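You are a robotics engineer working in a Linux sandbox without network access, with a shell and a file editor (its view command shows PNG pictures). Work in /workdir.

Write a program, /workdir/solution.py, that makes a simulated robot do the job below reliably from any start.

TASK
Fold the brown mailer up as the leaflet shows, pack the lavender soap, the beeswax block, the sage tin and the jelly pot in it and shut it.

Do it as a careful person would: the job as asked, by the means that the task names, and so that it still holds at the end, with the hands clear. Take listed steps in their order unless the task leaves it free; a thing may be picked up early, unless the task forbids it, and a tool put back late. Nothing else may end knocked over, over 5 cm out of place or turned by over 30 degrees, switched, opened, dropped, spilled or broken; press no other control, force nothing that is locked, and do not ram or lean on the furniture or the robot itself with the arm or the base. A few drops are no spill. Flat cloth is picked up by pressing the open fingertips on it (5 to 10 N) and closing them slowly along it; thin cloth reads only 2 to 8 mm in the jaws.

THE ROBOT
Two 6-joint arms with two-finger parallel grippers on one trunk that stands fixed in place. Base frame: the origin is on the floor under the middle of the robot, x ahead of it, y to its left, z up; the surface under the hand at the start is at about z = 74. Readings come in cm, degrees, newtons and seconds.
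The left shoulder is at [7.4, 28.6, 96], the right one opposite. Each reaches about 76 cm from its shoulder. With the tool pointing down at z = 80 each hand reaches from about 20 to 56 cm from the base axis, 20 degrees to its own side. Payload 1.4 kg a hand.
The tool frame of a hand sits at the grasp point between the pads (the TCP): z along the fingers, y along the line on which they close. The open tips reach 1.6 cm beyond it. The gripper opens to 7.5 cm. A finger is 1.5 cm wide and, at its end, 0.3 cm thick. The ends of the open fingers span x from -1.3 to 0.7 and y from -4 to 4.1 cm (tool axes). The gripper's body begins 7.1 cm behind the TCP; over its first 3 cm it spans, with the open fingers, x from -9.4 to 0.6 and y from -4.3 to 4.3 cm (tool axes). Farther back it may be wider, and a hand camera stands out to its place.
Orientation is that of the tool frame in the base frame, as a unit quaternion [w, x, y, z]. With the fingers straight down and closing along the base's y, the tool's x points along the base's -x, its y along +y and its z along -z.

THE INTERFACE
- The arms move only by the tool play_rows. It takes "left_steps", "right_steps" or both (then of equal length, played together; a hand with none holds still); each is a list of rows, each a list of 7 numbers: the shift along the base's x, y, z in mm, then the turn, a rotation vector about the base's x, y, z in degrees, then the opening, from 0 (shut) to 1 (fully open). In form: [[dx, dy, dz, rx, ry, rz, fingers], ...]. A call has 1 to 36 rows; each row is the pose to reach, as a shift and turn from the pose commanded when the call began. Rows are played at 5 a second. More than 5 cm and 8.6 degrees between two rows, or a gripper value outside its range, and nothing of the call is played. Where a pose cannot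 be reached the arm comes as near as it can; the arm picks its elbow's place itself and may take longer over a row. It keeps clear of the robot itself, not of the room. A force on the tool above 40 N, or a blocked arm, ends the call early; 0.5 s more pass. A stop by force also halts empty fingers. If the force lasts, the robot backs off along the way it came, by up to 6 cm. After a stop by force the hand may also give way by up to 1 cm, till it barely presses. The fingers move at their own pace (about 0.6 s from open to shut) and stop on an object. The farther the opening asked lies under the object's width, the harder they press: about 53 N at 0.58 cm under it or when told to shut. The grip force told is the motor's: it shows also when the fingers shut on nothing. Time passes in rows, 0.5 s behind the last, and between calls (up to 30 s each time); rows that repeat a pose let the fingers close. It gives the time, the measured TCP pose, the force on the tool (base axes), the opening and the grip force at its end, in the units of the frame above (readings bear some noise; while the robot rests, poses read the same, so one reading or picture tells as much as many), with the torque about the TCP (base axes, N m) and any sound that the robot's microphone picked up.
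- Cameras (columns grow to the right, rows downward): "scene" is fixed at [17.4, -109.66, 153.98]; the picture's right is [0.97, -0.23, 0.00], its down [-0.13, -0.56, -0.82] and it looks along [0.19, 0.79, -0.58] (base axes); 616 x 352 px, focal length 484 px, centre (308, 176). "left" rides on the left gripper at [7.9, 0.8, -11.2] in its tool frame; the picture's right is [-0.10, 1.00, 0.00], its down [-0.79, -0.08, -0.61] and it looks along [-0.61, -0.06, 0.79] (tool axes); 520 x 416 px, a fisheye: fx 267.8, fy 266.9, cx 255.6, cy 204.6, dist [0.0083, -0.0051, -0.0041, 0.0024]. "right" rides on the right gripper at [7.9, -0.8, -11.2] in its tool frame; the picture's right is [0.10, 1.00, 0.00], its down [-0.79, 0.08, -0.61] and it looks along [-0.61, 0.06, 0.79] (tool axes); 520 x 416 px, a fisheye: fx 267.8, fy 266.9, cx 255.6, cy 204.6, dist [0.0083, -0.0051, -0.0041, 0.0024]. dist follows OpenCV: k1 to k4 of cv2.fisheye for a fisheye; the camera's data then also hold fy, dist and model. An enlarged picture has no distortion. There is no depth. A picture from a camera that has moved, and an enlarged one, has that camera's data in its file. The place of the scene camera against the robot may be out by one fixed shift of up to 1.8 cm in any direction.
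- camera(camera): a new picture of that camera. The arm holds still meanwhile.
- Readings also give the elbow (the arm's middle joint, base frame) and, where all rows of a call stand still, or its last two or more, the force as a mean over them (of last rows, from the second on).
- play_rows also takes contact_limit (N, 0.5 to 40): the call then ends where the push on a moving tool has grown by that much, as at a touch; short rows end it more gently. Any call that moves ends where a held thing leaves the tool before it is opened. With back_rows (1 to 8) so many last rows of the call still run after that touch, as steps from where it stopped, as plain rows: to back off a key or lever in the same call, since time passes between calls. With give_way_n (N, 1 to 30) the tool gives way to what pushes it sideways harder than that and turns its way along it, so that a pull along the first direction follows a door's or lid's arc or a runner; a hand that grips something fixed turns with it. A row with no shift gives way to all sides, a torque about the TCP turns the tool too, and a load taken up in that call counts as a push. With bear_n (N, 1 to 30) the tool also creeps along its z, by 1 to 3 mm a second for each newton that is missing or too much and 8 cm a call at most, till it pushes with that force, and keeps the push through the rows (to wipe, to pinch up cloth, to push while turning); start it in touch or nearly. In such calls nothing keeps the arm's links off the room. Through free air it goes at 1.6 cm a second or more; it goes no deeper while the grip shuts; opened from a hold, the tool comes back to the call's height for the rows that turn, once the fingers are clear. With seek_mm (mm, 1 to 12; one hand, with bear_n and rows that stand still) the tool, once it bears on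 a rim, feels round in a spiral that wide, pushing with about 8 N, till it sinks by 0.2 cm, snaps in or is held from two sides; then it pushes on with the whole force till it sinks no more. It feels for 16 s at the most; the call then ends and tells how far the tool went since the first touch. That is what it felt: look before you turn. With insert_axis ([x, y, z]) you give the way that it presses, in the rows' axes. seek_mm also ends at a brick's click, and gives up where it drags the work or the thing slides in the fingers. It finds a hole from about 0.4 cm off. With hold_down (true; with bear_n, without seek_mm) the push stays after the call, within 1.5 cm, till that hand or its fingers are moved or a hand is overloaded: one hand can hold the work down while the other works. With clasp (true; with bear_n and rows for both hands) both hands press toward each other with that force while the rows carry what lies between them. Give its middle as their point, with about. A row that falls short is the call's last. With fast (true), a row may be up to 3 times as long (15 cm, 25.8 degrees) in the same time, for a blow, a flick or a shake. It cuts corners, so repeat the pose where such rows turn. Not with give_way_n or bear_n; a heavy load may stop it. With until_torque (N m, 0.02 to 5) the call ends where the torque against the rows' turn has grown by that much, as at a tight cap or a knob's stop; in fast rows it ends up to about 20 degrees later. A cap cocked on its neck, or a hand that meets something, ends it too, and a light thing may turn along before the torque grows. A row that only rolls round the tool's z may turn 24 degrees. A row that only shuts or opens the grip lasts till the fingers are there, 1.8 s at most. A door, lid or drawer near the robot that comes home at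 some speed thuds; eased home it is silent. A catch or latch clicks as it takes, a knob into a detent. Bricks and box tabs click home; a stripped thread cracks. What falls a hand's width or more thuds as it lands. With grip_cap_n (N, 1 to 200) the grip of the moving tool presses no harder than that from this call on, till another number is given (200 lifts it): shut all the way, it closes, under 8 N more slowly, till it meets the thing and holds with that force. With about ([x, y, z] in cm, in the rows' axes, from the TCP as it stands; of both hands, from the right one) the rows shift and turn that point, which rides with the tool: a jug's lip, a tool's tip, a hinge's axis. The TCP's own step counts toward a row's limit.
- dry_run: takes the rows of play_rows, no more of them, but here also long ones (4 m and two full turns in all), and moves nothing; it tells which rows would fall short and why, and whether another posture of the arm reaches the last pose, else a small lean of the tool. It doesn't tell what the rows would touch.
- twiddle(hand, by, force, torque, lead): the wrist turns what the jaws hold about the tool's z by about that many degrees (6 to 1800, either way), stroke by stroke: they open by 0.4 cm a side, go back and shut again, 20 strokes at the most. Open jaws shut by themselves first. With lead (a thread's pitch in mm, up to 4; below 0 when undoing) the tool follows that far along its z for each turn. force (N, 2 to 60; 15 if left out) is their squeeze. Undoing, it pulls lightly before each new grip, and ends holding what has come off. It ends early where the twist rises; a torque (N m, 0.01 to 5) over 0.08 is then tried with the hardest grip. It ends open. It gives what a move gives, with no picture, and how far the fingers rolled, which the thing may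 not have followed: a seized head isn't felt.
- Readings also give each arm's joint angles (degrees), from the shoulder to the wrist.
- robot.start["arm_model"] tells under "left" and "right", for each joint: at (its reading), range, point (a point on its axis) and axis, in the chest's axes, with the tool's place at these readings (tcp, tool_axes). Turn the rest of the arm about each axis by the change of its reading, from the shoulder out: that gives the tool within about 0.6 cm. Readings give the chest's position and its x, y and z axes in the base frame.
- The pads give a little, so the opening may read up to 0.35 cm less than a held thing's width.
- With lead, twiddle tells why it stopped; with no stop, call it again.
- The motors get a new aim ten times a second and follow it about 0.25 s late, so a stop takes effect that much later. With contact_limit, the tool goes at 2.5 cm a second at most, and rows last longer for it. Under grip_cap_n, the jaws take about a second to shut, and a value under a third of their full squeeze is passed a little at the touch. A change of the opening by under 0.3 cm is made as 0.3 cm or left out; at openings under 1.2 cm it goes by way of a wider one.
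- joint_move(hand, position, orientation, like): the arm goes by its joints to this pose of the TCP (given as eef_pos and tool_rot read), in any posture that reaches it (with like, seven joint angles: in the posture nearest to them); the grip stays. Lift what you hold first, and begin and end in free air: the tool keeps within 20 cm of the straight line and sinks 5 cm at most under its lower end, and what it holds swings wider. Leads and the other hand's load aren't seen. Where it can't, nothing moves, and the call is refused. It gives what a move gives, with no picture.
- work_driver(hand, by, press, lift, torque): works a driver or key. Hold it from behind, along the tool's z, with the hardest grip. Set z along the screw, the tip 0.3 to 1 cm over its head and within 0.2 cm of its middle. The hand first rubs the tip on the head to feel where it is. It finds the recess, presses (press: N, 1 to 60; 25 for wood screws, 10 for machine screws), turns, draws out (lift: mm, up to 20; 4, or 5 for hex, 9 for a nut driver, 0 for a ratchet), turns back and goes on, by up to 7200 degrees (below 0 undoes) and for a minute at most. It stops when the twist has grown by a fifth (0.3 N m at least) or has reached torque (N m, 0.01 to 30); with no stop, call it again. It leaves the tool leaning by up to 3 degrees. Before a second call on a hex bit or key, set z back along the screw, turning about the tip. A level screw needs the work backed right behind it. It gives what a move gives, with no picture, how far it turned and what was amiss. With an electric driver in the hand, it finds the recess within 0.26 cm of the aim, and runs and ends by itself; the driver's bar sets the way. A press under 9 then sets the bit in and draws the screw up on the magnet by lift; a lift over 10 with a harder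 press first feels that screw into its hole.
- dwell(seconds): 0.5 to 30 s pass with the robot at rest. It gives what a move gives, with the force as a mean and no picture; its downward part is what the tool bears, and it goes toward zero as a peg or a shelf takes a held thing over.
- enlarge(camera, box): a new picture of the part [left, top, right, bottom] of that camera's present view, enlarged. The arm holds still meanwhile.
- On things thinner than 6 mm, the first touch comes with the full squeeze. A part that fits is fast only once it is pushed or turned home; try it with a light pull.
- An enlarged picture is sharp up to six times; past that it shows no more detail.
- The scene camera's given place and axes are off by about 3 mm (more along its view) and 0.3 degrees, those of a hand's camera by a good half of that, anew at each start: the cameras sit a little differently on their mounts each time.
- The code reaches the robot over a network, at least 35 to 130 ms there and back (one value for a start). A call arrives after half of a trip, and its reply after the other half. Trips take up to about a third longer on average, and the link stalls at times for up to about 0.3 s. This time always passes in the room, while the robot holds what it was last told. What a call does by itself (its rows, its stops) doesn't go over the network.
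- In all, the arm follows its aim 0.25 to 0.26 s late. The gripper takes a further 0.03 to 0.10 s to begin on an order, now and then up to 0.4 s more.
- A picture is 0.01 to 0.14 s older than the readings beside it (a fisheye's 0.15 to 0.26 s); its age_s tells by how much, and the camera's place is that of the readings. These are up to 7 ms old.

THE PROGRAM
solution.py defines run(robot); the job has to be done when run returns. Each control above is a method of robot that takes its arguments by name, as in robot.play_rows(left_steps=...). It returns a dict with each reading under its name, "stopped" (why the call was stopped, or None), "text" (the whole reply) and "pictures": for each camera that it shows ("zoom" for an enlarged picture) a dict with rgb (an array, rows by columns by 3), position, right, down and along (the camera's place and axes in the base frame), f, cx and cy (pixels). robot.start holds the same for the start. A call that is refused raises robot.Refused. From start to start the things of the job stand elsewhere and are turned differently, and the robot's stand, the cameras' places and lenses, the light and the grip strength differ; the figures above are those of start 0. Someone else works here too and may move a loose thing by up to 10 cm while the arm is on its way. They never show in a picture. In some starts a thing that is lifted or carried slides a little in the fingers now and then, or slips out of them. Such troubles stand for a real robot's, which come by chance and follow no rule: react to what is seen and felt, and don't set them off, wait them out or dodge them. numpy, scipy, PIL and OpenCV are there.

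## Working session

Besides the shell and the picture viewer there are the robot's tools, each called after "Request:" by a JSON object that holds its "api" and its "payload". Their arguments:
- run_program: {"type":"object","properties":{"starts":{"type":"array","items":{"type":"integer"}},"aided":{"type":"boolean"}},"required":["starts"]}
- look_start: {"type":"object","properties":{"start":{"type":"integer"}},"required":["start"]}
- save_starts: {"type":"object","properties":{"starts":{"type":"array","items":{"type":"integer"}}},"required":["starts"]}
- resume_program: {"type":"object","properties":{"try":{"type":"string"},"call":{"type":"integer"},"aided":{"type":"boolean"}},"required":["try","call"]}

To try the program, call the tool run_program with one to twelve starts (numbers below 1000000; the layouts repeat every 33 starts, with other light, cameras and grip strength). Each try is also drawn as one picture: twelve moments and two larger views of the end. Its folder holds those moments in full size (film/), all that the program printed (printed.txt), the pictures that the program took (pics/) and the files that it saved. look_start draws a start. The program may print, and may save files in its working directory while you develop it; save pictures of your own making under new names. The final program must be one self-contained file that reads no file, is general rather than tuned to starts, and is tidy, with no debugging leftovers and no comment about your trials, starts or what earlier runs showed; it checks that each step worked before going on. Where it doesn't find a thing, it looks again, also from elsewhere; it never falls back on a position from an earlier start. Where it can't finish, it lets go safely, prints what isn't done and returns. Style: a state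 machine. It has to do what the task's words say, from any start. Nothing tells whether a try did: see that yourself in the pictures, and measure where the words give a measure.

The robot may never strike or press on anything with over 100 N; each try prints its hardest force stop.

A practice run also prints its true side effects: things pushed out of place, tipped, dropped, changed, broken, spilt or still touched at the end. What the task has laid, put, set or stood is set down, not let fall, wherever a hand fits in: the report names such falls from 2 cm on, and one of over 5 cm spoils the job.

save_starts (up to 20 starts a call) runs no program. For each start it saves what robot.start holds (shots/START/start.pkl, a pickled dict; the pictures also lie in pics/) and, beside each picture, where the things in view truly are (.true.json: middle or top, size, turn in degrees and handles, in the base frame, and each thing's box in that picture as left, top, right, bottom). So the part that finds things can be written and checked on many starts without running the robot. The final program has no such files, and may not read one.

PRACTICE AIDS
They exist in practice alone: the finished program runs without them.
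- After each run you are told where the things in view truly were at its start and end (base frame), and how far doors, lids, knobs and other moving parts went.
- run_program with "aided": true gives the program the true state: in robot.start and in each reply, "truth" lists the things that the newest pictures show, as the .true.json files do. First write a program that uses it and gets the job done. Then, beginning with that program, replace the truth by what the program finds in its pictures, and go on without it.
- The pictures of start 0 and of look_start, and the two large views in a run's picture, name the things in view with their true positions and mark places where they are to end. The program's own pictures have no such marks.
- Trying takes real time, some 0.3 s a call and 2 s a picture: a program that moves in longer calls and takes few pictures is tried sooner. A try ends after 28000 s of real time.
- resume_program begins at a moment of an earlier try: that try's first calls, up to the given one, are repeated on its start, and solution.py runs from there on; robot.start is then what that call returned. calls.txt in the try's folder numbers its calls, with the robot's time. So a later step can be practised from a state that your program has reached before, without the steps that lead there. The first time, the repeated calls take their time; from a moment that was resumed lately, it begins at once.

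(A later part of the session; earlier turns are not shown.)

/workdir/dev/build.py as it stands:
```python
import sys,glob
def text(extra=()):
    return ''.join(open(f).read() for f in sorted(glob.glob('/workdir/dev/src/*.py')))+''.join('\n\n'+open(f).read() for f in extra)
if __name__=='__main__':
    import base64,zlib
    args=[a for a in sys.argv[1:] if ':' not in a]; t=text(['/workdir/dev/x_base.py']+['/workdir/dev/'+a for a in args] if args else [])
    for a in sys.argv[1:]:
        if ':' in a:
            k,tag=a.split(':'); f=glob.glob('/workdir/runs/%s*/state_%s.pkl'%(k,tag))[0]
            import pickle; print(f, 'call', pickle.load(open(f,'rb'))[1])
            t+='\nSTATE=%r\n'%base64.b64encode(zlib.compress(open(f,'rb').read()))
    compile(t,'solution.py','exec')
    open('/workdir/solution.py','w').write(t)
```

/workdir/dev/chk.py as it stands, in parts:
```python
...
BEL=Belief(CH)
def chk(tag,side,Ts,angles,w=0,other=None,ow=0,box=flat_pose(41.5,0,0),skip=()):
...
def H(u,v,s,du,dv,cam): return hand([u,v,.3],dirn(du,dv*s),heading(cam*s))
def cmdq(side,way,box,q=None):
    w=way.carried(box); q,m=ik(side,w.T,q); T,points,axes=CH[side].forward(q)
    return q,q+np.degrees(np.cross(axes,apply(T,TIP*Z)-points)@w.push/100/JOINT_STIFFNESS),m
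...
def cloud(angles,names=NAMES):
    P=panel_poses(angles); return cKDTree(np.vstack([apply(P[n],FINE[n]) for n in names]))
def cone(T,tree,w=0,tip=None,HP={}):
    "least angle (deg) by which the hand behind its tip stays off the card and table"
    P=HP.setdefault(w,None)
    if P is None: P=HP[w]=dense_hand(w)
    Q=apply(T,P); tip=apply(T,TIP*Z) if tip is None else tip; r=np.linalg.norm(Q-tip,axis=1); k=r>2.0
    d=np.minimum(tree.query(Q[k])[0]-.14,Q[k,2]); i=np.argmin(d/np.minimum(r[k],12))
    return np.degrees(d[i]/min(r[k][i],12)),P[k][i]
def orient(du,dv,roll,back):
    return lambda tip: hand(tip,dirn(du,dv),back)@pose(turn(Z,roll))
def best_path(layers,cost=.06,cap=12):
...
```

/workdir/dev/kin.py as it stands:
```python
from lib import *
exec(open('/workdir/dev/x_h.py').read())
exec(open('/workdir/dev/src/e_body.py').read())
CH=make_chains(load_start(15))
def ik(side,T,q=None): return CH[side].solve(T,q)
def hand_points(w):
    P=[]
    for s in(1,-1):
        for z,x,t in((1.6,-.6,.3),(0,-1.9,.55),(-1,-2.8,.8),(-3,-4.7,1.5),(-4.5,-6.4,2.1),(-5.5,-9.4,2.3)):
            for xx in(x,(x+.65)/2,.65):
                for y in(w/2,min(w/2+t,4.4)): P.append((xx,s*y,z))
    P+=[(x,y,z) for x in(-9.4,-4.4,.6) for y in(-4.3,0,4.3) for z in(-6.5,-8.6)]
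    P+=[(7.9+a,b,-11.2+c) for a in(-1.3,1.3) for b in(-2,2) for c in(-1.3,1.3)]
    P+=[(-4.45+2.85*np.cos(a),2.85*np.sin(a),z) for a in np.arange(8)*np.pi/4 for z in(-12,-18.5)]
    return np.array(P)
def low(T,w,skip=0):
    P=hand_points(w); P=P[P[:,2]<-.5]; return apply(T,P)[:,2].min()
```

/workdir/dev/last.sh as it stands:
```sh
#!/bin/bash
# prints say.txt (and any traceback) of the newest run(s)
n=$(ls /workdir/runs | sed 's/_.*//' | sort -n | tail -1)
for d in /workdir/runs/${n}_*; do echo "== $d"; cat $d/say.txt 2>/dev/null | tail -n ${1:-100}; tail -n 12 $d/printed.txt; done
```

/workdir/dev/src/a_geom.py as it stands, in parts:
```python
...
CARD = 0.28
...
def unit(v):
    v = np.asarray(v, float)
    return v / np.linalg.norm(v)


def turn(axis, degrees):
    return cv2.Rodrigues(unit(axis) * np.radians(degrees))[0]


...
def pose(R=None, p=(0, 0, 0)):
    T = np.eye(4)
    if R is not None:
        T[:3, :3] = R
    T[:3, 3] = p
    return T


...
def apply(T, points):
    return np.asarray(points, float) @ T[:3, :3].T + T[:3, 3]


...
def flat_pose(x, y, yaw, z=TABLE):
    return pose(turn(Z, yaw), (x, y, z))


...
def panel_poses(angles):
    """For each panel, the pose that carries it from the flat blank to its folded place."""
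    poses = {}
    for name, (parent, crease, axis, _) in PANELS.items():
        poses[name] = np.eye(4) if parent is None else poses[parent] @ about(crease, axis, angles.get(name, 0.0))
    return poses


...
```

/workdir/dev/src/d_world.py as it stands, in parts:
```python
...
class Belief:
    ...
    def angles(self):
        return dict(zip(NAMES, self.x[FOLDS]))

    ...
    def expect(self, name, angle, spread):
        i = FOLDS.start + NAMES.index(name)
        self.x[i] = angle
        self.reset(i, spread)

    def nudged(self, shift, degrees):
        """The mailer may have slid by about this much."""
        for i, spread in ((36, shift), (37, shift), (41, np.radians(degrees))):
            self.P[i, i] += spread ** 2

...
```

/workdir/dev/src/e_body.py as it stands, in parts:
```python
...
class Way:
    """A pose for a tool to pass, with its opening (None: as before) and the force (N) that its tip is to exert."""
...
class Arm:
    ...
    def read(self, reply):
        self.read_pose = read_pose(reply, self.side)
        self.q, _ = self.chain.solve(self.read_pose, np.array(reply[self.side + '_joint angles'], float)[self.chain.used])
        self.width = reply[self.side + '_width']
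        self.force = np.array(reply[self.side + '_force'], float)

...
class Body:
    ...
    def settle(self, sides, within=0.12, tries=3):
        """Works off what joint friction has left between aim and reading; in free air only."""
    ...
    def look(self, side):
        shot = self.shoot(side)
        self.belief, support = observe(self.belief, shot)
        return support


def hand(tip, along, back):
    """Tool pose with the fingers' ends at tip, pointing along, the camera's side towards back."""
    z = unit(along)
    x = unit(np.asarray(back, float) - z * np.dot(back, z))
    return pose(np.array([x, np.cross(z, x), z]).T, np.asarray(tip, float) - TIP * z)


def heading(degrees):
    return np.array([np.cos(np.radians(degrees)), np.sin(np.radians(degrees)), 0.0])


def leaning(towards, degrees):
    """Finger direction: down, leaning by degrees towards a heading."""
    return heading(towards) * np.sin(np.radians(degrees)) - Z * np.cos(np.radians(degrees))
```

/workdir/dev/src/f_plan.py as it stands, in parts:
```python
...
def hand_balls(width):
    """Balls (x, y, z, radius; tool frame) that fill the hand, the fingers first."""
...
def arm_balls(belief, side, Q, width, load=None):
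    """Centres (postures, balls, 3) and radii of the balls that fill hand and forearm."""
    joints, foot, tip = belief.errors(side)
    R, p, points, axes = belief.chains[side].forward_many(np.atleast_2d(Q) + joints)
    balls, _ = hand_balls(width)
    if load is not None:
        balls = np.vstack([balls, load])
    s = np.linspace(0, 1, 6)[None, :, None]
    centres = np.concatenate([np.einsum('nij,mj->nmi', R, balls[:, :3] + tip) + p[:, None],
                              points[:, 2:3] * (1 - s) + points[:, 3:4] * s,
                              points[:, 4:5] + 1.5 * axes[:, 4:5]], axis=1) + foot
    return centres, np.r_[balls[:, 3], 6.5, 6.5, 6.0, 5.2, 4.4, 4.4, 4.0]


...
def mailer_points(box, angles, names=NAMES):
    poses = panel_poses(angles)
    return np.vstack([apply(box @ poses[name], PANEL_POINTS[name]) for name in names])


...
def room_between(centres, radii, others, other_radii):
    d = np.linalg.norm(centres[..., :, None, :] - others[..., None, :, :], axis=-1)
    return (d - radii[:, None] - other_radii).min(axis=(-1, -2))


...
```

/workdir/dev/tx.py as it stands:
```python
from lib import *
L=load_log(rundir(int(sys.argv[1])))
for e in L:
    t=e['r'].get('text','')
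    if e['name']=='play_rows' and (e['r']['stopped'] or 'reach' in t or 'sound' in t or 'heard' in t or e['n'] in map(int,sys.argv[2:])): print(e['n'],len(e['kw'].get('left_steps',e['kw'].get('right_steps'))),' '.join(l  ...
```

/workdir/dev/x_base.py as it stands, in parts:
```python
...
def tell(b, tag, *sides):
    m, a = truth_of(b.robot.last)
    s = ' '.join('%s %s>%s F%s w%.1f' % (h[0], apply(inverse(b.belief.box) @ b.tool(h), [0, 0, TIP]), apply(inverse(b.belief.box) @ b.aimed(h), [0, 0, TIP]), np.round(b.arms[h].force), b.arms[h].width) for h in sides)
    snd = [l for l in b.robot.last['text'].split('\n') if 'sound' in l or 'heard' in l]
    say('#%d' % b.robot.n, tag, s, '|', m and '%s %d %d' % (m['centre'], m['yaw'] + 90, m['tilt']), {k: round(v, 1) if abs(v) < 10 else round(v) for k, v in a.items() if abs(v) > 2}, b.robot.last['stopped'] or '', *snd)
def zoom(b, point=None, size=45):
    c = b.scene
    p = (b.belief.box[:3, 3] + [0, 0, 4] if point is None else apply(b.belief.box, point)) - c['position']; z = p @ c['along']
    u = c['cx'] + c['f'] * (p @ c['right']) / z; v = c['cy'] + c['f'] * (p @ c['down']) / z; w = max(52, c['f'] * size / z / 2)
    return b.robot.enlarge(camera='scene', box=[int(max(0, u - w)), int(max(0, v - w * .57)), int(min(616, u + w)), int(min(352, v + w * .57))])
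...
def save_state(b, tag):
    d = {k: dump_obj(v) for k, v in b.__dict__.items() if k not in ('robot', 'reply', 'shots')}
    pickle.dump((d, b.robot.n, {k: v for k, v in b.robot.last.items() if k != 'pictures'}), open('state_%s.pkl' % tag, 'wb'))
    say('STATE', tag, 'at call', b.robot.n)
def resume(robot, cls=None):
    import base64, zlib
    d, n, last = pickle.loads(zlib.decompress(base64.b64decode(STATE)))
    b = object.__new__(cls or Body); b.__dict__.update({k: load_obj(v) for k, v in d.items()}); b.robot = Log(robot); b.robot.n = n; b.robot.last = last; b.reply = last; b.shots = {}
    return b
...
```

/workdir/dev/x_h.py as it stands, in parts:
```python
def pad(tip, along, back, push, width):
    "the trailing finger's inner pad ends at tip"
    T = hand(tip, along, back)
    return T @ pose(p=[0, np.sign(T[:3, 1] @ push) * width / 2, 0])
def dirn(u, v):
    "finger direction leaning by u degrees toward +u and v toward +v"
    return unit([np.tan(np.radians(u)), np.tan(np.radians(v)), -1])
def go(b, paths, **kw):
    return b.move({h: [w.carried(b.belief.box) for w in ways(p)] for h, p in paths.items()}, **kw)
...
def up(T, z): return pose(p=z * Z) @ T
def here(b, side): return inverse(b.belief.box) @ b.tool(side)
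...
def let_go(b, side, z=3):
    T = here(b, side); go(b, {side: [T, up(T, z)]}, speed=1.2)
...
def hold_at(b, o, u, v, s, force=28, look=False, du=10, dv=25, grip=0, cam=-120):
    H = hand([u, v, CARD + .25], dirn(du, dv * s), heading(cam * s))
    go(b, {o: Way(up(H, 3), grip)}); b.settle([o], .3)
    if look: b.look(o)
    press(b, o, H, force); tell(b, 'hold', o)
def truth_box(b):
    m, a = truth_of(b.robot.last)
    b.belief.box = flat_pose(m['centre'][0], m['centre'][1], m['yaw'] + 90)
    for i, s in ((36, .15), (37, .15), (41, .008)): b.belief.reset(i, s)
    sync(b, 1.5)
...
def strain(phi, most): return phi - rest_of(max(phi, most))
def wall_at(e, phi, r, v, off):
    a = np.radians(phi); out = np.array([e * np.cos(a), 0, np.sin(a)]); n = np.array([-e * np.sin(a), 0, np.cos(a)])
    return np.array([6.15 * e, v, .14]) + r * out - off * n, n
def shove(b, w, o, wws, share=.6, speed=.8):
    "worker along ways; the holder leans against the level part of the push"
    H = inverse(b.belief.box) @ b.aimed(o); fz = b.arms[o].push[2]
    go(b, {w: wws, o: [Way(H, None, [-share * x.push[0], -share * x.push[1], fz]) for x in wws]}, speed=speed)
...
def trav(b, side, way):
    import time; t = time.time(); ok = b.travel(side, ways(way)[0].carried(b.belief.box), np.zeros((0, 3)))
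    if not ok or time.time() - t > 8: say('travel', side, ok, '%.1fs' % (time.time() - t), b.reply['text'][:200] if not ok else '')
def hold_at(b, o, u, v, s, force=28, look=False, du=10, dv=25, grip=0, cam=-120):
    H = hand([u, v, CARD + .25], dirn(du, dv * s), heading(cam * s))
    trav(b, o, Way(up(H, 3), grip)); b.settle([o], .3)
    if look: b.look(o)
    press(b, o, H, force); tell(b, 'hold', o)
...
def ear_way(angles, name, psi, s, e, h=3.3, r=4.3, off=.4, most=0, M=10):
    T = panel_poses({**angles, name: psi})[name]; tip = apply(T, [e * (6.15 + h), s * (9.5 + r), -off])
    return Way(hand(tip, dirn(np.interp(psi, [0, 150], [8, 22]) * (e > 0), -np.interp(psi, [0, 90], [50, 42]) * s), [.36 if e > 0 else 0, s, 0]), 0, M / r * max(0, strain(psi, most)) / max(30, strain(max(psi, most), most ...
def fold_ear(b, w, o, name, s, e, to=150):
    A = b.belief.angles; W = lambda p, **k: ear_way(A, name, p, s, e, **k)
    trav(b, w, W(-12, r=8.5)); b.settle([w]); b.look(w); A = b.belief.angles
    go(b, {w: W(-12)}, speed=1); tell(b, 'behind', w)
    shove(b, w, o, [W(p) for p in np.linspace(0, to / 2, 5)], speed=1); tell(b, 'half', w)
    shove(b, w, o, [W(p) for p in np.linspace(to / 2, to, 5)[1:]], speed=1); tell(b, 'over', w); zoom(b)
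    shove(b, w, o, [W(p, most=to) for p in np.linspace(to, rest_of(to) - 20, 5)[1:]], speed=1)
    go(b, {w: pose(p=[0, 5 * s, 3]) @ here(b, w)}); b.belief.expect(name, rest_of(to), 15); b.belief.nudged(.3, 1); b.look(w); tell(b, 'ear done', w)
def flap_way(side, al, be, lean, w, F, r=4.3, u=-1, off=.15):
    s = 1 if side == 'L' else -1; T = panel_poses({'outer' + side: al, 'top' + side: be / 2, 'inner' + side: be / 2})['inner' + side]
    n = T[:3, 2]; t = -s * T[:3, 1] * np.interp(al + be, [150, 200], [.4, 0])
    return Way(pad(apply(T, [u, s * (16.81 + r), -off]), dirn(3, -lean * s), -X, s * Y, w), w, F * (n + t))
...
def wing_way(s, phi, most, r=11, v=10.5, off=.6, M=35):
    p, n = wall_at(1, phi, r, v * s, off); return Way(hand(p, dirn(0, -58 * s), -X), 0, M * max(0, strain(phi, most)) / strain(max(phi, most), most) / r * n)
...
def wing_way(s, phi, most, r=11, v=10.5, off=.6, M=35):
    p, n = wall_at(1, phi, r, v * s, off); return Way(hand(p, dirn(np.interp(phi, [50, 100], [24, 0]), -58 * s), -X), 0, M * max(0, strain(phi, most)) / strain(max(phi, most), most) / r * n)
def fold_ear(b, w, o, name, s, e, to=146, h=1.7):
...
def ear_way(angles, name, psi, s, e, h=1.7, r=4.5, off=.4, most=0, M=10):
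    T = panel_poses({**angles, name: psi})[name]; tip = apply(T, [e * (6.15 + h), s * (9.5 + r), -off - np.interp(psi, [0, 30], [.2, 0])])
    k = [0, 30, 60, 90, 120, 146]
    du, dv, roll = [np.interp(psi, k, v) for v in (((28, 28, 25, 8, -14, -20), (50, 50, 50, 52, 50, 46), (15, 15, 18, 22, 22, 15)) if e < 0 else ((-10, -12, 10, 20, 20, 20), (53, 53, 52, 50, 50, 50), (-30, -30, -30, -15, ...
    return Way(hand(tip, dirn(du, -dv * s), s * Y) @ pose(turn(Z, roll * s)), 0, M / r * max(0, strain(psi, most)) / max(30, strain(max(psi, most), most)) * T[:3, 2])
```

View /workdir/dev/m.png

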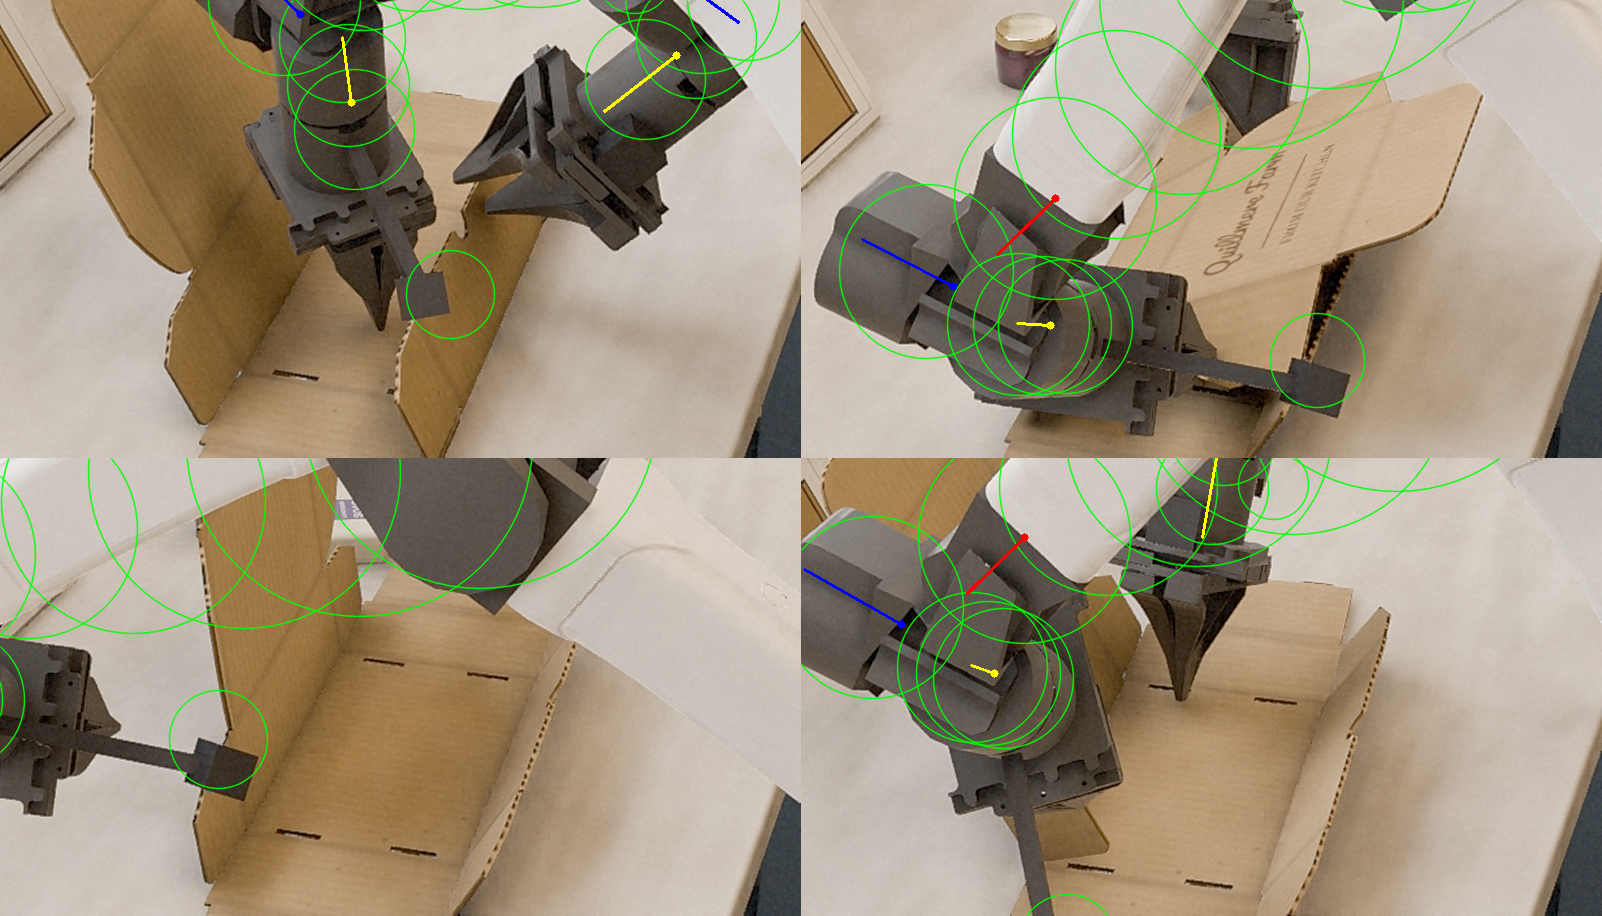

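```bash
cd /workdir/dev; python3 - <<'E'
t=open('src/b_kin.py').read()
t=open('src/f_plan.py').read()
t=t.replace("points[:, 4:5] + 1.5 * axes[:, 4:5]], axis=1)","points[:, 4:5] + np.array([0.0, 3.8])[:, None] * axes[:, 4:5]], axis=1)").replace("4.4, 4.4, 4.0]","4.4, 4.4, 3.8, 4.3]")
open('src/f_plan.py','w').write(t)
E
cat > t14.py <<'E'
from chk import *
B=flat_pose(43.5,0,0)
A={'back':88,'front':86,'wingL':20,'wingR':5}
tree=cKDTree(mailer_points(B,A,['back','lid','tuck','wingL','wingR','front','frontearR','backearR']))
def wb(ws):
    q=None; out=[]
    for w in ws:
        q,qc,m=cmdq('left',w,B,q); out+=[arm_balls(BEL,'left',x,w.grip or 0) for x in(q,qc)]
    return np.array([o[0][0] for o in out]),out[0][1]
ears=[ear_way(A,n,p,1,e) for n,e in(('frontearL',-1),('backearL',1)) for p in(0,60,100,146)]
roll=[flap_way('L',*a) for a in((60,8,32,0,1.5),(92,35,22,0,5),(92,55,15,0,6),(92,72,8,3,6),(92,88,0,6.8,6),(90,135,0,4.1,5))]
for tag,ws in(('ears',ears),('roll',roll)):
    C,R=wb(ws); res=[]
    print(tag,'worker to lid',[round(float((tree.query(c)[0]-R)[len(hand_balls(0)[0])-8:].min()),1) for c in C[::2]])
    for u in(-3,-1.5,0,1.5):
      for v in(-2,-4,-6):
        for du in(0,10,18):
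          for dv in(10,20,28):
            for cam in(-60,-90,-120,-150,180):
                T=H(u,v,1,du,dv,cam); q,qc,m=cmdq('right',Way(T,0,-22*Z),B)
                if m<15: continue
                c,r=arm_balls(BEL,'right',q,0); d=(tree.query(c[0])[0]-r).min()
                if d<1.5: continue
                cc,_=arm_balls(BEL,'right',qc,0); hh=min(room_between(C,R,c[0],r).min(),room_between(C,R,cc[0],r).min())
                res.append((min(d,hh-2,3)-.04*np.hypot(du,dv)+.15*v,round(d,1),round(hh,1),u,v,du,dv,cam,int(m)))
    for r in sorted(res)[::-1][:8]: print(np.array(r))
E
time python3 t14.py
```

```text
ears worker to lid [9.6, 7.9, 2.3, -1.9, 6.9, 3.1, 2.9, 0.2]
[ -0.12   1.9    5.1    0.    -6.     0.    28.   -60.    25.  ]
[ -0.18   1.6    3.9    1.5   -6.    10.    20.   -90.    59.  ]
[ -0.25   1.5    3.8    0.    -6.    10.    20.   -90.    60.  ]
[ -0.26   1.6    3.4    0.    -6.     0.    20.   -60.    29.  ]
[  -0.39    1.6     3.4    -1.5    -6.     10.     20.   -120.     70.  ]
[ -0.55   1.5    5.1    1.5   -6.    10.    28.   -90.    57.  ]
[ -0.57   1.6    3.2    1.5   -4.    10.    28.   -90.    60.  ]
[ -0.59   1.5    3.1    0.    -4.     0.    28.   -60.    28.  ]
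roll worker to lid [6.8, 2.4, 1.0, -0.3, -1.5, -2.7]
[ -0.12   1.9    5.     0.    -6.     0.    28.   -60.    25.  ]
[ -0.34   1.6    3.4    0.    -6.     0.    20.   -60.    29.  ]
[ -0.39   1.6    3.4    1.5   -6.    10.    20.   -90.    59.  ]
[ -0.4   1.5   3.4   0.   -6.   10.   20.  -90.   60. ]
[  -0.47    1.6     3.3    -1.5    -6.     10.     20.   -120.     70.  ]
[ -0.55   1.5    4.7    1.5   -6.    10.    28.   -90.    57.  ]
[ -0.7   1.5   3.    0.   -4.    0.   28.  -60.   28. ]
[ -1.12   1.6    2.7    1.5   -4.    10.    28.   -90.    60.  ]
real	0m2.473s
user	0m2.636s
sys	0m0.032s
```

```bash
cd /workdir/dev; cat > t12.py <<'E'
from chk import *
B=flat_pose(43,0,0); Hh=H(.5,-5.5,1,10,22,-95); qo,_=ik('right',B@Hh); co,ro=arm_balls(BEL,'right',qo,0); NB=len(hand_balls(0)[0])
for n,e in(('frontearL',-1),('backearL',1)):
  layers=[]; ps=(0,30,60,90,120,144)
  for psi in ps:
    A={'back':86,'front':84,'wingL':20,n:psi}
    if e>0: A['frontearL']=86
    tree=cloud(A); T=panel_poses(A)[n]; res=[]; big=cKDTree(mailer_points(B,A))
    for du in range(-30,31,10):
      for dv in (35,40,45,50,54):
        for roll in range(-60,61,15):
            O=orient(du,-dv,roll,Y); G=O([0,0,0]); c=apply(G,[(x,y,1.6) for x in(-.6,.65) for y in(-.3,.3)]); off=(c@T[:3,2]).max()
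            G=O(apply(T,[e*(6.15+1.7),9.5+4.5,-off])); a,p=cone(G,tree)
            if a<-3: continue
            q,m=ik('left',B@G)
            if m<14: continue
            c,r=arm_balls(BEL,'left',q,0); wr=(big.query(c[0,NB:])[0]-r[NB:]).min()
            if room_between(c,r,co[0],ro)[0]>3 and wr>1.2: res.append((a,(du,dv,roll,round(float(off),2),int(m),round(float(wr),1)),G))
    layers.append(res)
  for p,x in zip(ps,best_path(layers)): print(n,p,'%.0f'%x[0],x[1])
A={'back':86,'front':84,'wingL':20,'frontearL':90,'backearL':90}
for du in(12,20,28):
  for u in(-1,0,1):
    for al,be,lean,w in((88,18,28,0),(90,55,15,0),(90,72,8,3),(90,88,0,6.8),(90,135,0,4.1),(90,180,0,.9)):
        T = panel_poses({'outerL': al, 'topL': be / 2, 'innerL': be / 2})['innerL']
        G=pad(apply(T, [u, 16.81 + 4.3, -.15]), dirn(du, -lean), -X, Y, w)
        if be in(55,88,180): chk('du%d u%d b%d'%(du,u,be),'left',G,{**A,'outerL':al,'topL':be/2,'innerL':be/2},w,other=Hh,box=B,skip=('innerL','outerL','topL','frontearL','backearL'))
E
time python3 t12.py
```

```text
frontearL 0 14 (30, 45, 0, 0.45, 17, 12.8)
frontearL 30 12 (30, 45, 0, 0.33, 23, 11.2)
frontearL 60 11 (30, 50, 0, 0.41, 28, 9.4)
frontearL 90 8 (10, 50, 0, 0.39, 43, 3.8)
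frontearL 120 8 (10, 50, -30, 0.37, 44, 1.9)
frontearL 144 8 (10, 50, -30, 0.3, 45, 1.8)
backearL 0 8 (-10, 54, -30, 0.62, 31, 11.5)
backearL 30 15 (-10, 54, -45, 0.52, 33, 10.8)
backearL 60 13 (-20, 54, -60, 0.32, 25, 9.4)
backearL 90 3 (-20, 54, -60, 0.34, 31, 7.3)
backearL 120 -1 (-20, 54, -60, 0.54, 33, 5.6)
backearL 144 -1 (-20, 54, -60, 0.59, 33, 5.0)
du12 u-1 b55   ik [51] j4 plate 14.9 table 11.0 hands 5.1 {'lid': 0.6, 'tuck': 0.6, 'wingL': 0.3}
du12 u-1 b88   ik [44] j4 plate 14.5 table 8.6 hands 3.5 {'lid': 0.5, 'tuck': -0.3, 'wingL': -0.6}
du12 u-1 b180  ik [55] j4 plate 14.4 table 3.3 hands 4.4 {'lid': -0.3, 'tuck': -2.9, 'wingL': -0.9}
du12 u0 b55    ik [50] j4 plate 15.9 table 11.0 hands 5.2 {'lid': -0.4, 'tuck': -0.4, 'wingL': -0.5}
du12 u0 b88    ik [43] j4 plate 15.5 table 8.6 hands 3.6 {'lid': -0.5, 'tuck': -0.6, 'wingL': -1.0}
du12 u0 b180   ik [53] j4 plate 15.4 table 3.3 hands 4.3 {'lid': -0.8, 'tuck': -3.9, 'wingL': -0.9}
du12 u1 b55    ik [49] j4 plate 16.9 table 11.0 hands 5.3 {'lid': -1.0, 'tuck': -1.0, 'wingL': -0.6}
du12 u1 b88    ik [42] j4 plate 16.5 table 8.6 hands 3.7 {'lid': -1.2, 'tuck': -1.0, 'wingL': -1.0}
du12 u1 b180   ik [52] j4 plate 16.4 table 3.3 hands 4.4 {'lid': -1.0, 'tuck': -3.8, 'wingL': -1.1}
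du20 u-1 b55   ik [62] j4 plate 13.3 table 10.9 hands 5.1 {}
du20 u-1 b88   ik [56] j4 plate 13.0 table 8.4 hands 3.5 {'wingL': 0.7}
du20 u-1 b180  ik [66] j4 plate 13.0 table 3.2 hands 4.2 {'tuck': 0.1, 'wingL': 0.5}
du20 u0 b55    ik [61] j4 plate 14.3 table 10.9 hands 5.2 {'lid': 1.0, 'tuck': 0.9, 'wingL': 0.9}
du20 u0 b88    ik [55] j4 plate 14.0 table 8.4 hands 3.5 {'lid': 0.8, 'wingL': -0.2}
du20 u0 b180   ik [65] j4 plate 14.0 table 3.2 hands 4.4 {'lid': 0.5, 'tuck': -0.9, 'wingL': -0.4}
du20 u1 b55    ik [60] j4 plate 15.3 table 10.9 hands 5.3 {'lid': 0.1, 'tuck': -0.1, 'wingL': 0.3}
du20 u1 b88    ik [54] j4 plate 15.0 table 8.4 hands 3.7 {'lid': -0.2, 'tuck': 0.4, 'wingL': -0.9}
du20 u1 b180   ik [64] j4 plate 15.0 table 3.2 hands 4.3 {'lid': -0.5, 'tuck': -2.0, 'wingL': -1.2}
du28 u-1 b55   ik [61] j3 plate 11.9 table 10.7 hands 5.0 {}
du28 u-1 b88   ik [65] j3 plate 11.8 table 8.3 hands 3.6 {}
du28 u-1 b180  ik [60] j3 plate 11.8 table 3.1 hands 4.0 {}
du28 u0 b55    ik [63] j3 plate 12.9 table 10.7 hands 5.1 {}
du28 u0 b88    ik [66] j4 plate 12.8 table 8.3 hands 3.5 {}
du28 u0 b180   ik [62] j3 plate 12.8 table 3.1 hands 4.1 {'wingL': 0.9}
du28 u1 b55    ik [66] j3 plate 13.9 table 10.7 hands 5.2 {}
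du28 u1 b88    ik [66] j4 plate 13.8 table 8.3 hands 3.6 {'wingL': 0.4}
du28 u1 b180   ik [65] j3 plate 13.8 table 3.1 hands 4.3 {'lid': 0.9, 'wingL': 0.0}
real	0m19.616s
user	0m19.620s
sys	0m0.083s
```

```bash
cd /workdir/dev; cat > t15.py <<'E'
from chk import *
B=flat_pose(43,0,0); Hh=H(.5,-5.5,1,10,22,-95); qo,_=ik('right',B@Hh); co,ro=arm_balls(BEL,'right',qo,0); NB=len(hand_balls(0)[0])
n='backearL'
for psi in(90,120,144):
  A={'back':84,'front':84,'wingL':20,n:psi,'frontearL':86}; tree=cloud(A); T=panel_poses(A)[n]; big=cKDTree(mailer_points(B,A))
  for du,dv,roll in((20,50,-15),(20,50,0),(10,50,0),(10,50,-15),(20,45,15),(10,50,15),(0,50,-30),(20,54,-30)):
    O=orient(du,-dv,roll,Y); G=O(apply(T,[6.15+1.7,14,-.4])); a,p=cone(G,tree); q,m=ik('left',B@G); c,r=arm_balls(BEL,'left',q,0)
    print(psi,(du,dv,roll),'%.0f'%a,p,int(m),'wrist %.1f hands %.1f'%((big.query(c[0,NB:])[0]-r[NB:]).min(),room_between(c,r,co[0],ro)[0]))
E
python3 t15.py
```

```text
90 (20, 50, -15) 6 [-1.7  -0.51  0.25] 46 wrist 3.8 hands 8.6
90 (20, 50, 0) 7 [-1.7   0.51  0.25] 46 wrist 4.0 hands 8.5
90 (10, 50, 0) 5 [-3.69  4.3  -6.5 ] 42 wrist 3.1 hands 8.8
90 (10, 50, -15) -0 [-7.97  4.3  -8.6 ] 42 wrist 3.4 hands 9.0
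90 (20, 45, 15) 1 [-2.08  0.6  -0.2 ] 33 wrist 3.9 hands 7.5
90 (10, 50, 15) 7 [-1.7   0.51  0.25] 32 wrist 3.1 hands 8.8
90 (0, 50, -30) -0 [-7.97  0.   -8.6 ] 39 wrist 3.9 hands 10.0
90 (20, 54, -30) 1 [-9.4  4.3 -6.5] 41 wrist 4.4 hands 9.8
120 (20, 50, -15) 7 [-3.69  4.3  -8.6 ] 48 wrist 2.4 hands 6.4
120 (20, 50, 0) 7 [-1.1  -1.46 -2.9 ] 48 wrist 2.6 hands 6.2
120 (10, 50, 0) 3 [-2.26  4.3  -6.5 ] 44 wrist 1.5 hands 6.6
120 (10, 50, -15) -0 [-5.11  4.3  -8.6 ] 43 wrist 1.8 hands 6.8
120 (20, 45, 15) 3 [-1.98 -1.46 -2.9 ] 37 wrist 3.1 hands 5.3
120 (10, 50, 15) 5 [-0.83  4.3  -6.5 ] 37 wrist 1.5 hands 6.6
120 (0, 50, -30) -0 [-6.54  1.43 -6.5 ] 40 wrist 1.8 hands 7.8
120 (20, 54, -30) -0 [-5.11  4.3  -6.5 ] 43 wrist 2.5 hands 7.6
144 (20, 50, -15) 2 [-2.26  4.3  -8.6 ] 49 wrist 1.6 hands 4.9
144 (20, 50, 0) 4 [-0.83  4.3  -6.5 ] 49 wrist 1.7 hands 4.6
144 (10, 50, 0) -0 [-2.26  4.3  -6.5 ] 44 wrist 0.8 hands 5.2
144 (10, 50, -15) -0 [-7.97  4.3  -8.6 ] 44 wrist 0.5 hands 5.5
144 (20, 45, 15) 5 [ 0.6  4.3 -8.6] 38 wrist 2.4 hands 3.7
144 (10, 50, 15) -0 [-0.83  4.3  -8.6 ] 39 wrist 0.6 hands 5.2
144 (0, 50, -30) -0 [-2.33  0.99 -1.55] 40 wrist 1.1 hands 6.7
144 (20, 54, -30) 1 [-9.4  4.3 -6.5] 44 wrist 1.5 hands 6.3
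```

```bash
cd /workdir/dev; cat >> x_h.py <<'E'
def ear_way(angles, name, psi, s, e, h=1.7, r=4.5, off=.4, most=0, M=10):
    T = panel_poses({**angles, name: psi})[name]; tip = apply(T, [e * (6.15 + h), s * (9.5 + r), -off - np.interp(psi, [0, 30], [.2, 0])])
    k = [0, 30, 60, 90, 120, 146]
    du, dv, roll = [np.interp(psi, k, v) for v in (((28, 28, 26, 12, 10, 10), (46, 46, 50, 50, 50, 50), (0, 0, 0, -5, -28, -30)) if e < 0 else ((-10, -8, 10, 20, 20, 22), (54, 53, 52, 50, 50, 48), (-30, -35, -25, -5, 0, 5)))]
    return Way(hand(tip, dirn(du, -dv * s), s * Y) @ pose(turn(Z, roll * s)), 0, M / r * max(0, strain(psi, most)) / max(30, strain(max(psi, most), most)) * T[:3, 2])
def flap_way(side, al, be, lean, w, F, r=4.3, u=-.5, off=.15):
    s = 1 if side == 'L' else -1; T = panel_poses({'outer' + side: al, 'top' + side: be / 2, 'inner' + side: be / 2})['inner' + side]
    n = T[:3, 2]; t = -s * T[:3, 1] * np.interp(al + be, [150, 200], [.4, 0])
    return Way(pad(apply(T, [u, s * (16.81 + r), -off]), dirn(28, -lean * s), -X, s * Y, w), w, F * (n + t))
E
cat > x_e24.py <<'E'
def run(robot):
    b = resume(robot); w, o, s = 'left', 'right', 1; V = -6.5
    truth_box(b); b.belief.expect('back', 73, 1); b.belief.expect('front', 0, .2)
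    P = lambda tip, lean=43, g=7.5: pad(tip, leaning(15, lean), heading(-75), X, g)
    K = lambda phi, r=9: hand(wall_at(1, phi, r, 4, -.45)[0], dirn(35, -10), Y)
    trav(b, o, Way(P([-13.6, V, 1.6], 40), 7.5)); b.settle([o]); b.look(o); go(b, {o: P([-13.6, V, 1.5], 40)}); b.settle([o])
    trav(b, w, Way(K(92), 0)); b.settle([w], .3)
    go(b, {w: [K(p) for p in (75, 65, 55, 42)]}, speed=.8); b.settle([w], .3); tell(b, 'rocked', w)
    go(b, {o: P([-9.2, V, 1.5])}, speed=.8, contact_limit=12); tell(b, 'under', o)
    go(b, {w: [K(p) for p in (55, 65, 75, 90)]}, speed=.8); tell(b, 'released', w, o); truth_box(b)
    w, o, s = o, w, -s
    Hh = hand([.8, 3.8, CARD + .25], dirn(3, -21), heading(125))
    go(b, {o: [up(Hh, 3), up(Hh, 1)]}, speed=1.5); b.settle([o], .3); go(b, {o: Way(Hh, None, -28 * Z)}); tell(b, 'held', o, w); truth_box(b)
    def at(phi, most=0, r=5.0, F=None):
        p, n = wall_at(-1, phi, r, V, .14); g = np.interp(phi, [25, 50], [6, 2.4]); lean = np.interp(phi, [60, 140], [43, 48])
        if phi < 47: p = wall_at(-1, phi, 6.23, V, .14)[0] + np.interp(phi, [20, 47], [3, 1.23]) * leaning(0, 43); n = unit(n + .4 * X)
        return Way(P(p, lean, g), g, (33 * max(0, strain(phi, most)) / max(strain(max(phi, most), most), 14) / r if F is None else F) * n)
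    shove(b, w, o, [at(p) for p in (40, 50, 60, 75, 90, 105, 120, 135)]); tell(b, 'pushed', w, o)
    for p, F in ((143, 8), (147, 11)):
        shove(b, w, o, [at(p, F=F)]); tell(b, 'press %d' % F, w, o)
    b.robot.dwell(seconds=20); tell(b, 'dwelt', w)
    shove(b, w, o, [at(135, 150), at(115, 150), at(95, 150), at(88, 150)]); go(b, {w: pose(p=-5 * leaning(0, 30)) @ here(b, w)}); tell(b, 'relaxed', w)
    let_go(b, o, 3); truth_box(b)
    trav(b, w, hand([-4, -22, 14], dirn(0, 30), -Y)); trav(b, o, hand([-2, 22, 16], dirn(0, -30), Y))
    w, o, s = 'left', 'right', 1; most = 141
    hold_at(b, o, -1, -14.5 * s, s, 28, du=5, dv=32, cam=-170); a = b.belief.angles['back'] - 8
    trav(b, w, wing_way(s, a, most, v=17)); b.settle([w]); b.look(w); go(b, {w: wing_way(s, a, most)})
    shove(b, w, o, [wing_way(s, p, most) for p in np.linspace(a, 148, 8)[1:]] + [wing_way(s, 158, most, M=55)])
    b.robot.dwell(seconds=20); tell(b, 'dwelt', w)
    shove(b, w, o, [wing_way(s, p, 150) for p in np.linspace(140, 72, 5)] + [wing_way(s, 72, 150, v=18)]); let_go(b, o, 4)
    b.belief.expect('back', 84, 6); b.belief.expect('wingL', 20, 2); b.belief.nudged(.3, 1); b.look(w); b.look(o); tell(b, 'relaxed', w)
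    save_state(b, 'a'); truth_box(b)
    hold_at(b, o, .5, -5.5, s, 24, du=10, dv=22, cam=-95, look=True); truth_box(b)
    fold_ear(b, w, o, 'frontearL', 1, -1); truth_box(b); fold_ear(b, w, o, 'backearL', 1, 1); zoom(b); tell(b, 'ears', w)
    save_state(b, 'b')
E
python3 build.py x_h.py x_e24.py 041:b
```

```text
/workdir/runs/041_start15/state_b.pkl call 175
```

Request:
{"api": "resume_program", "payload": {"try": "041_start15", "call": 175, "aided": true}}

```text
start 15: the program crashed; ended at 419 s after 52 calls; force stops 0; side effects: gift box is still touched; picture: runs/050_start15/film.png
truly, at the start (base frame, cm): brown mailer middle [34.4, 0.3, 74.1], turned -90.0 degrees; lavender soap middle [55.4, -23.8, 75.2], turned -66.0 degrees; brown mailer inside top [34.8, 0.3, 74.3], turned -90.0 degrees; beeswax block middle [42.8, 37.0, 75.0], turned -31.0 degrees; sage tin middle [64.9, 20.8, 75.2], turned 13.0 degrees; jelly pot middle [63.5, -21.9, 75.9], turned -15.0 degrees; brown mailer left outer wall middle [34.3, 13.3, 74.1], turned to 0.0 degrees (shut 90.0, open 0.0); brown mailer right outer wall middle [34.5, -12.7, 74.1], turned to 0.0 degrees (shut 90.0, open 0.0); brown mailer left wall top middle [34.3, 16.8, 74.1], turned to 0.0 degrees (shut 90.0, open 0.0); brown mailer left front ear middle [25.2, 12.5, 74.1], turned to -0.0 degrees (shut 90.0, open 0.0); brown mailer right wall top middle [34.5, -16.1, 74.1], turned to 0.0 degrees (shut 90.0, open 0.0); brown mailer right front ear middle [25.3, -12.0, 74.1], turned to -0.0 degrees (shut 90.0, open 0.0); brown mailer left inner wall middle [34.3, 20.3, 74.1], turned to 0.0 degrees (shut 90.0, open 0.0); brown mailer right inner wall middle [34.6, -19.6, 74.1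], turned to 0.0 degrees (shut 90.0, open 0.0); brown mailer right back ear middle [43.7, -11.8, 74.1], turned to 0.0 degrees (shut 90.0, open 0.0); brown mailer front wall middle [25.1, 0.3, 74.1], turned to 0.0 degrees (shut 90.0, open 0.0)
truly, at the end (base frame, cm): brown mailer middle [43.6, -1.4, 74.1], turned -84.0 degrees; lavender soap middle [55.4, -23.8, 75.2], turned -66.0 degrees; brown mailer inside top [44.0, -1.3, 74.3], turned -84.0 degrees; beeswax block middle [42.8, 37.0, 75.0], turned -31.0 degrees; sage tin middle [64.9, 20.8, 75.2], turned 13.0 degrees; brown mailer right outer wall middle [45.1, -14.3, 74.2], turned to 0.0 degrees (shut 90.0, open 0.0); brown mailer left lid wing middle [49.4, 10.1, 86.5], turned to 29.9 degrees (shut 90.0, open 0.0); brown mailer right back ear middle [51.7, -12.8, 77.1], turned to -1.2 degrees (shut 90.0, open 0.0); brown mailer right front ear middle [36.6, -14.5, 76.1], turned to 1.1 degrees (shut 90.0, open 0.0); brown mailer back wall middle [50.3, -0.6, 77.3], turned to 79.7 degrees (shut 90.0, open 0.0); brown mailer front wall middle [35.1, -2.3, 76.1], turned to 38.8 degrees (shut 90.0, open 0.0); brown mailer right wall top middle [45.5, -17.7, 74.2], turned to 0.9 degrees (shut 90.0, open 0.0); brown mailer left back ear middle [48.9, 11.5, 77.1], turned to -0.9 degrees (shut 90.0, open 0.0); brown mailer right inner wall middle [45.9, -21.2, 74.2], turned to 0.1 degrees (shut 90.0, open 0.0); brown mailer right lid wing middle [53.0, -11.4, 86.4], turned to 1.2 degrees (shut 90.0, open 0.0); brown mailer left inner wall middle [41.4, 18.4, 74.3], turned to 1.0 degrees (shut 90.0, open 0.0)
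truly, parts that move: brown mailer left outer wall turns from 90 (shut) to 0 (open) degrees: 0 at the start, 0 to 1 on the way, -0 at the end; brown mailer right outer wall turns from 90 (shut) to 0 (open) degrees: 0 at the start, 0 to 0.5 on the way, 0 at the end; brown mailer left wall top turns from 90 (shut) to 0 (open) degrees: 0 at the start, 0 to 1.2 on the way, 1.1 at the end; brown mailer left front ear turns from 90 (shut) to 0 (open) degrees: -0 at the start, -0 to -0 on the way, 0 at the end; brown mailer right wall top turns from 90 (shut) to 0 (open) degrees: 0 at the start, 0 to 0.9 on the way, 0.9 at the end; brown mailer right front ear turns from 90 (shut) to 0 (open) degrees: -0 at the start, -0 to 1.2 on the way, 1.1 at the end; brown mailer left inner wall turns from 90 (shut) to 0 (open) degrees: 0 at the start, 0 to 1.1 on the way, 1 at the end; brown mailer right inner wall turns from 90 (shut) to 0 (open) degrees: 0 at the start, 0 to 0.1 on the way, 0.1 at the end
Traceback (most recent call last):
  File "solution.py", line 1176, in run
    fold_ear(b, w, o, 'frontearL', 1, -1); truth_box(b); fold_ear(b, w, o, 'backearL', 1, 1); zoom(b); tell(b, 'ears', w)
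    ~~~~~~~~^^^^^^^^^^^^^^^^^^^^^^^^^^^^^
  File "solution.py", line 1120, in fold_ear
    trav(b, w, W(-12, r=8.5, h=2.5)); b.settle([w]); b.look(w); A = b.belief.angles
    ~~~~^^^^^^^^^^^^^^^^^^^^^^^^^^^^
  File "solution.py", line 1061, in trav
    import time; t = time.time(); ok = b.travel(side, ways(way)[0].carried(b.belief.box), np.zeros((0, 3)))
                                       ~~~~~~~~^^^^^^^^^^^^^^^^^^^^^^^^^^^^^^^^^^^^^^^^^^^^^^^^^^^^^^^^^^^^
  File "solution.py", line 731, in travel
    raise Trouble(f'no free way for the {side} hand to {np.round(way.T[:3, 3], 1)}')
<run_path>.Trouble: no free way for the left hand to [31.5 16.2 74.8]
```

```bash
cd /workdir/dev; ./last.sh | cut -c1-270; python3 tx.py 50 | cut -c1-200
```

```text
== /workdir/runs/050_start15
   #180 look r 0.87 [43.6 -1.4] 6.0 
#188 rocked l [12.3  3.9  6.6]>[12.5  4.   6.5] F[-3.  2.  0.] w0.0 | [43.9, -1.3, 76.1] 5 18 {'back': 63, 'wingL': 12} 
#189 under r [-6.3 -5.3  5. ]>[-6.6 -5.8  4.1] F[-2. -2.  1.] w7.5 | [43.9, -1.3, 76.1] 5 18 {'back': 63, 'wingL': 12} 
#190 released l [5.7 4.3 8.5]>[5.7 4.  9.1] F[ 2. -2. -1.] w0.0 r [-6.1 -5.2  5.1]>[-6.6 -5.8  4.1] F[-1. -1.  2.] w7.5 | [43.8, -1.3, 75.9] 5 16 {'back': 63, 'wingL': 12} 
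#195 held l [-0.2  4.  -0.6]>[0.8 3.8 0.5] F[ 1. -3. 26.] w0.0 r [-6.9 -5.3  4.1]>[-6.7 -6.1  4.1] F[-1. -1. -3.] w7.5 | [43.8, -1.4, 74.1] 6 0 {'front': 31, 'back': 63} 
#196 pushed r [-1.9 -6.5  4.6]>[-1.9 -6.3  4.7] F[-1. -0.  2.] w2.4 l [-0.3  4.1 -0.7]>[0.9 3.9 0.5] F[ 5. -3. 26.] w0.0 | [43.8, -1.4, 74.1] 6 0 {'back': 63, 'front': 47} 
#197 press 8 r [-2.  -6.7  3.3]>[-1.5 -6.3  4.2] F[-2.  0.  2.] w2.4 l [-0.3  4.1 -0.7]>[0.9 3.9 0.5] F[ 4. -3. 26.] w0.0 | [43.8, -1.4, 74.1] 6 0 {'front': 47, 'back': 63} 
#198 press 11 r [-2.3 -7.   2.3]>[-1.3 -6.3  3.9] F[-1. -1.  1.] w2.4 l [-0.4  4.  -0.8]>[0.9 3.9 0.5] F[ 4. -4. 26.] w0.0 | [43.8, -1.4, 74.1] 6 0 {'back': 63, 'front': 39} 
#199 dwelt r [-2.3 -7.   2.3]>[-1.3 -6.3  3.9] F[-1. -1.  1.] w2.4 | [43.7, -1.4, 74.1] 6 0 {'back': 63, 'front': 39} 
#201 relaxed r [-6.7 -5.3 12.6]>[-7.6 -5.9 11.2] F[ 1.  1. -1.] w2.4 | [43.7, -1.4, 74.1] 6 0 {'back': 63, 'front': 39, 'wingL': 12} 
press miss -0.08
#209 hold r [ -1.5 -14.9  -0. ]>[ -1.2 -14.6   0.5] F[ 4.  3. 19.] w0.0 | [43.7, -1.4, 74.2] 6 0 {'front': 39, 'back': 63} 
   #214 look l 0.68 [43.7 -1.3] 6.3 
#217 dwelt l [-4.5 11.1  3.7]>[-3.9 10.5  4.7] F[3. 1. 3.] w0.0 | [43.6, -1.4, 74.2] 6 0 {'wingL': 53, 'backearR': -6.5} 
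   #220 look l 0.74 [43.6 -1.3] 6.4 back 81~1(?)
   #221 look r 0.77 [43.6 -1.3] 6.3 
#221 relaxed l [10.1 17.9 10.4]>[10.2 18.  10.4] F[-4. -2. -0.] w0.0 | [43.6, -1.4, 74.2] 6 0 {'wingL': 30} 
STATE a at call 221
   #225 look r 0.5 [43.7 -1.4] 6.3 
press miss -0.19
#227 hold r [-1.1 -6.2  0.1]>[-0.4 -6.   0.5] F[ 5.  4. 14.] w0.0 | [43.6, -1.4, 74.1] 6 0 {'wingL': 30, 'back': 80, 'front': 39} 
  File "solution.py", line 1176, in run
    fold_ear(b, w, o, 'frontearL', 1, -1); truth_box(b); fold_ear(b, w, o, 'backearL', 1, 1); zoom(b); tell(b, 'ears', w)
    ~~~~~~~~^^^^^^^^^^^^^^^^^^^^^^^^^^^^^
  File "solution.py", line 1120, in fold_ear
    trav(b, w, W(-12, r=8.5, h=2.5)); b.settle([w]); b.look(w); A = b.belief.angles
    ~~~~^^^^^^^^^^^^^^^^^^^^^^^^^^^^
  File "solution.py", line 1061, in trav
    import time; t = time.time(); ok = b.travel(side, ways(way)[0].carried(b.belief.box), np.zeros((0, 3)))
                                       ~~~~~~~~^^^^^^^^^^^^^^^^^^^^^^^^^^^^^^^^^^^^^^^^^^^^^^^^^^^^^^^^^^^^
  File "solution.py", line 731, in travel
    raise Trouble(f'no free way for the {side} hand to {np.round(way.T[:3, 3], 1)}')
<run_path>.Trouble: no free way for the left hand to [31.5 16.2 74.8]
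```

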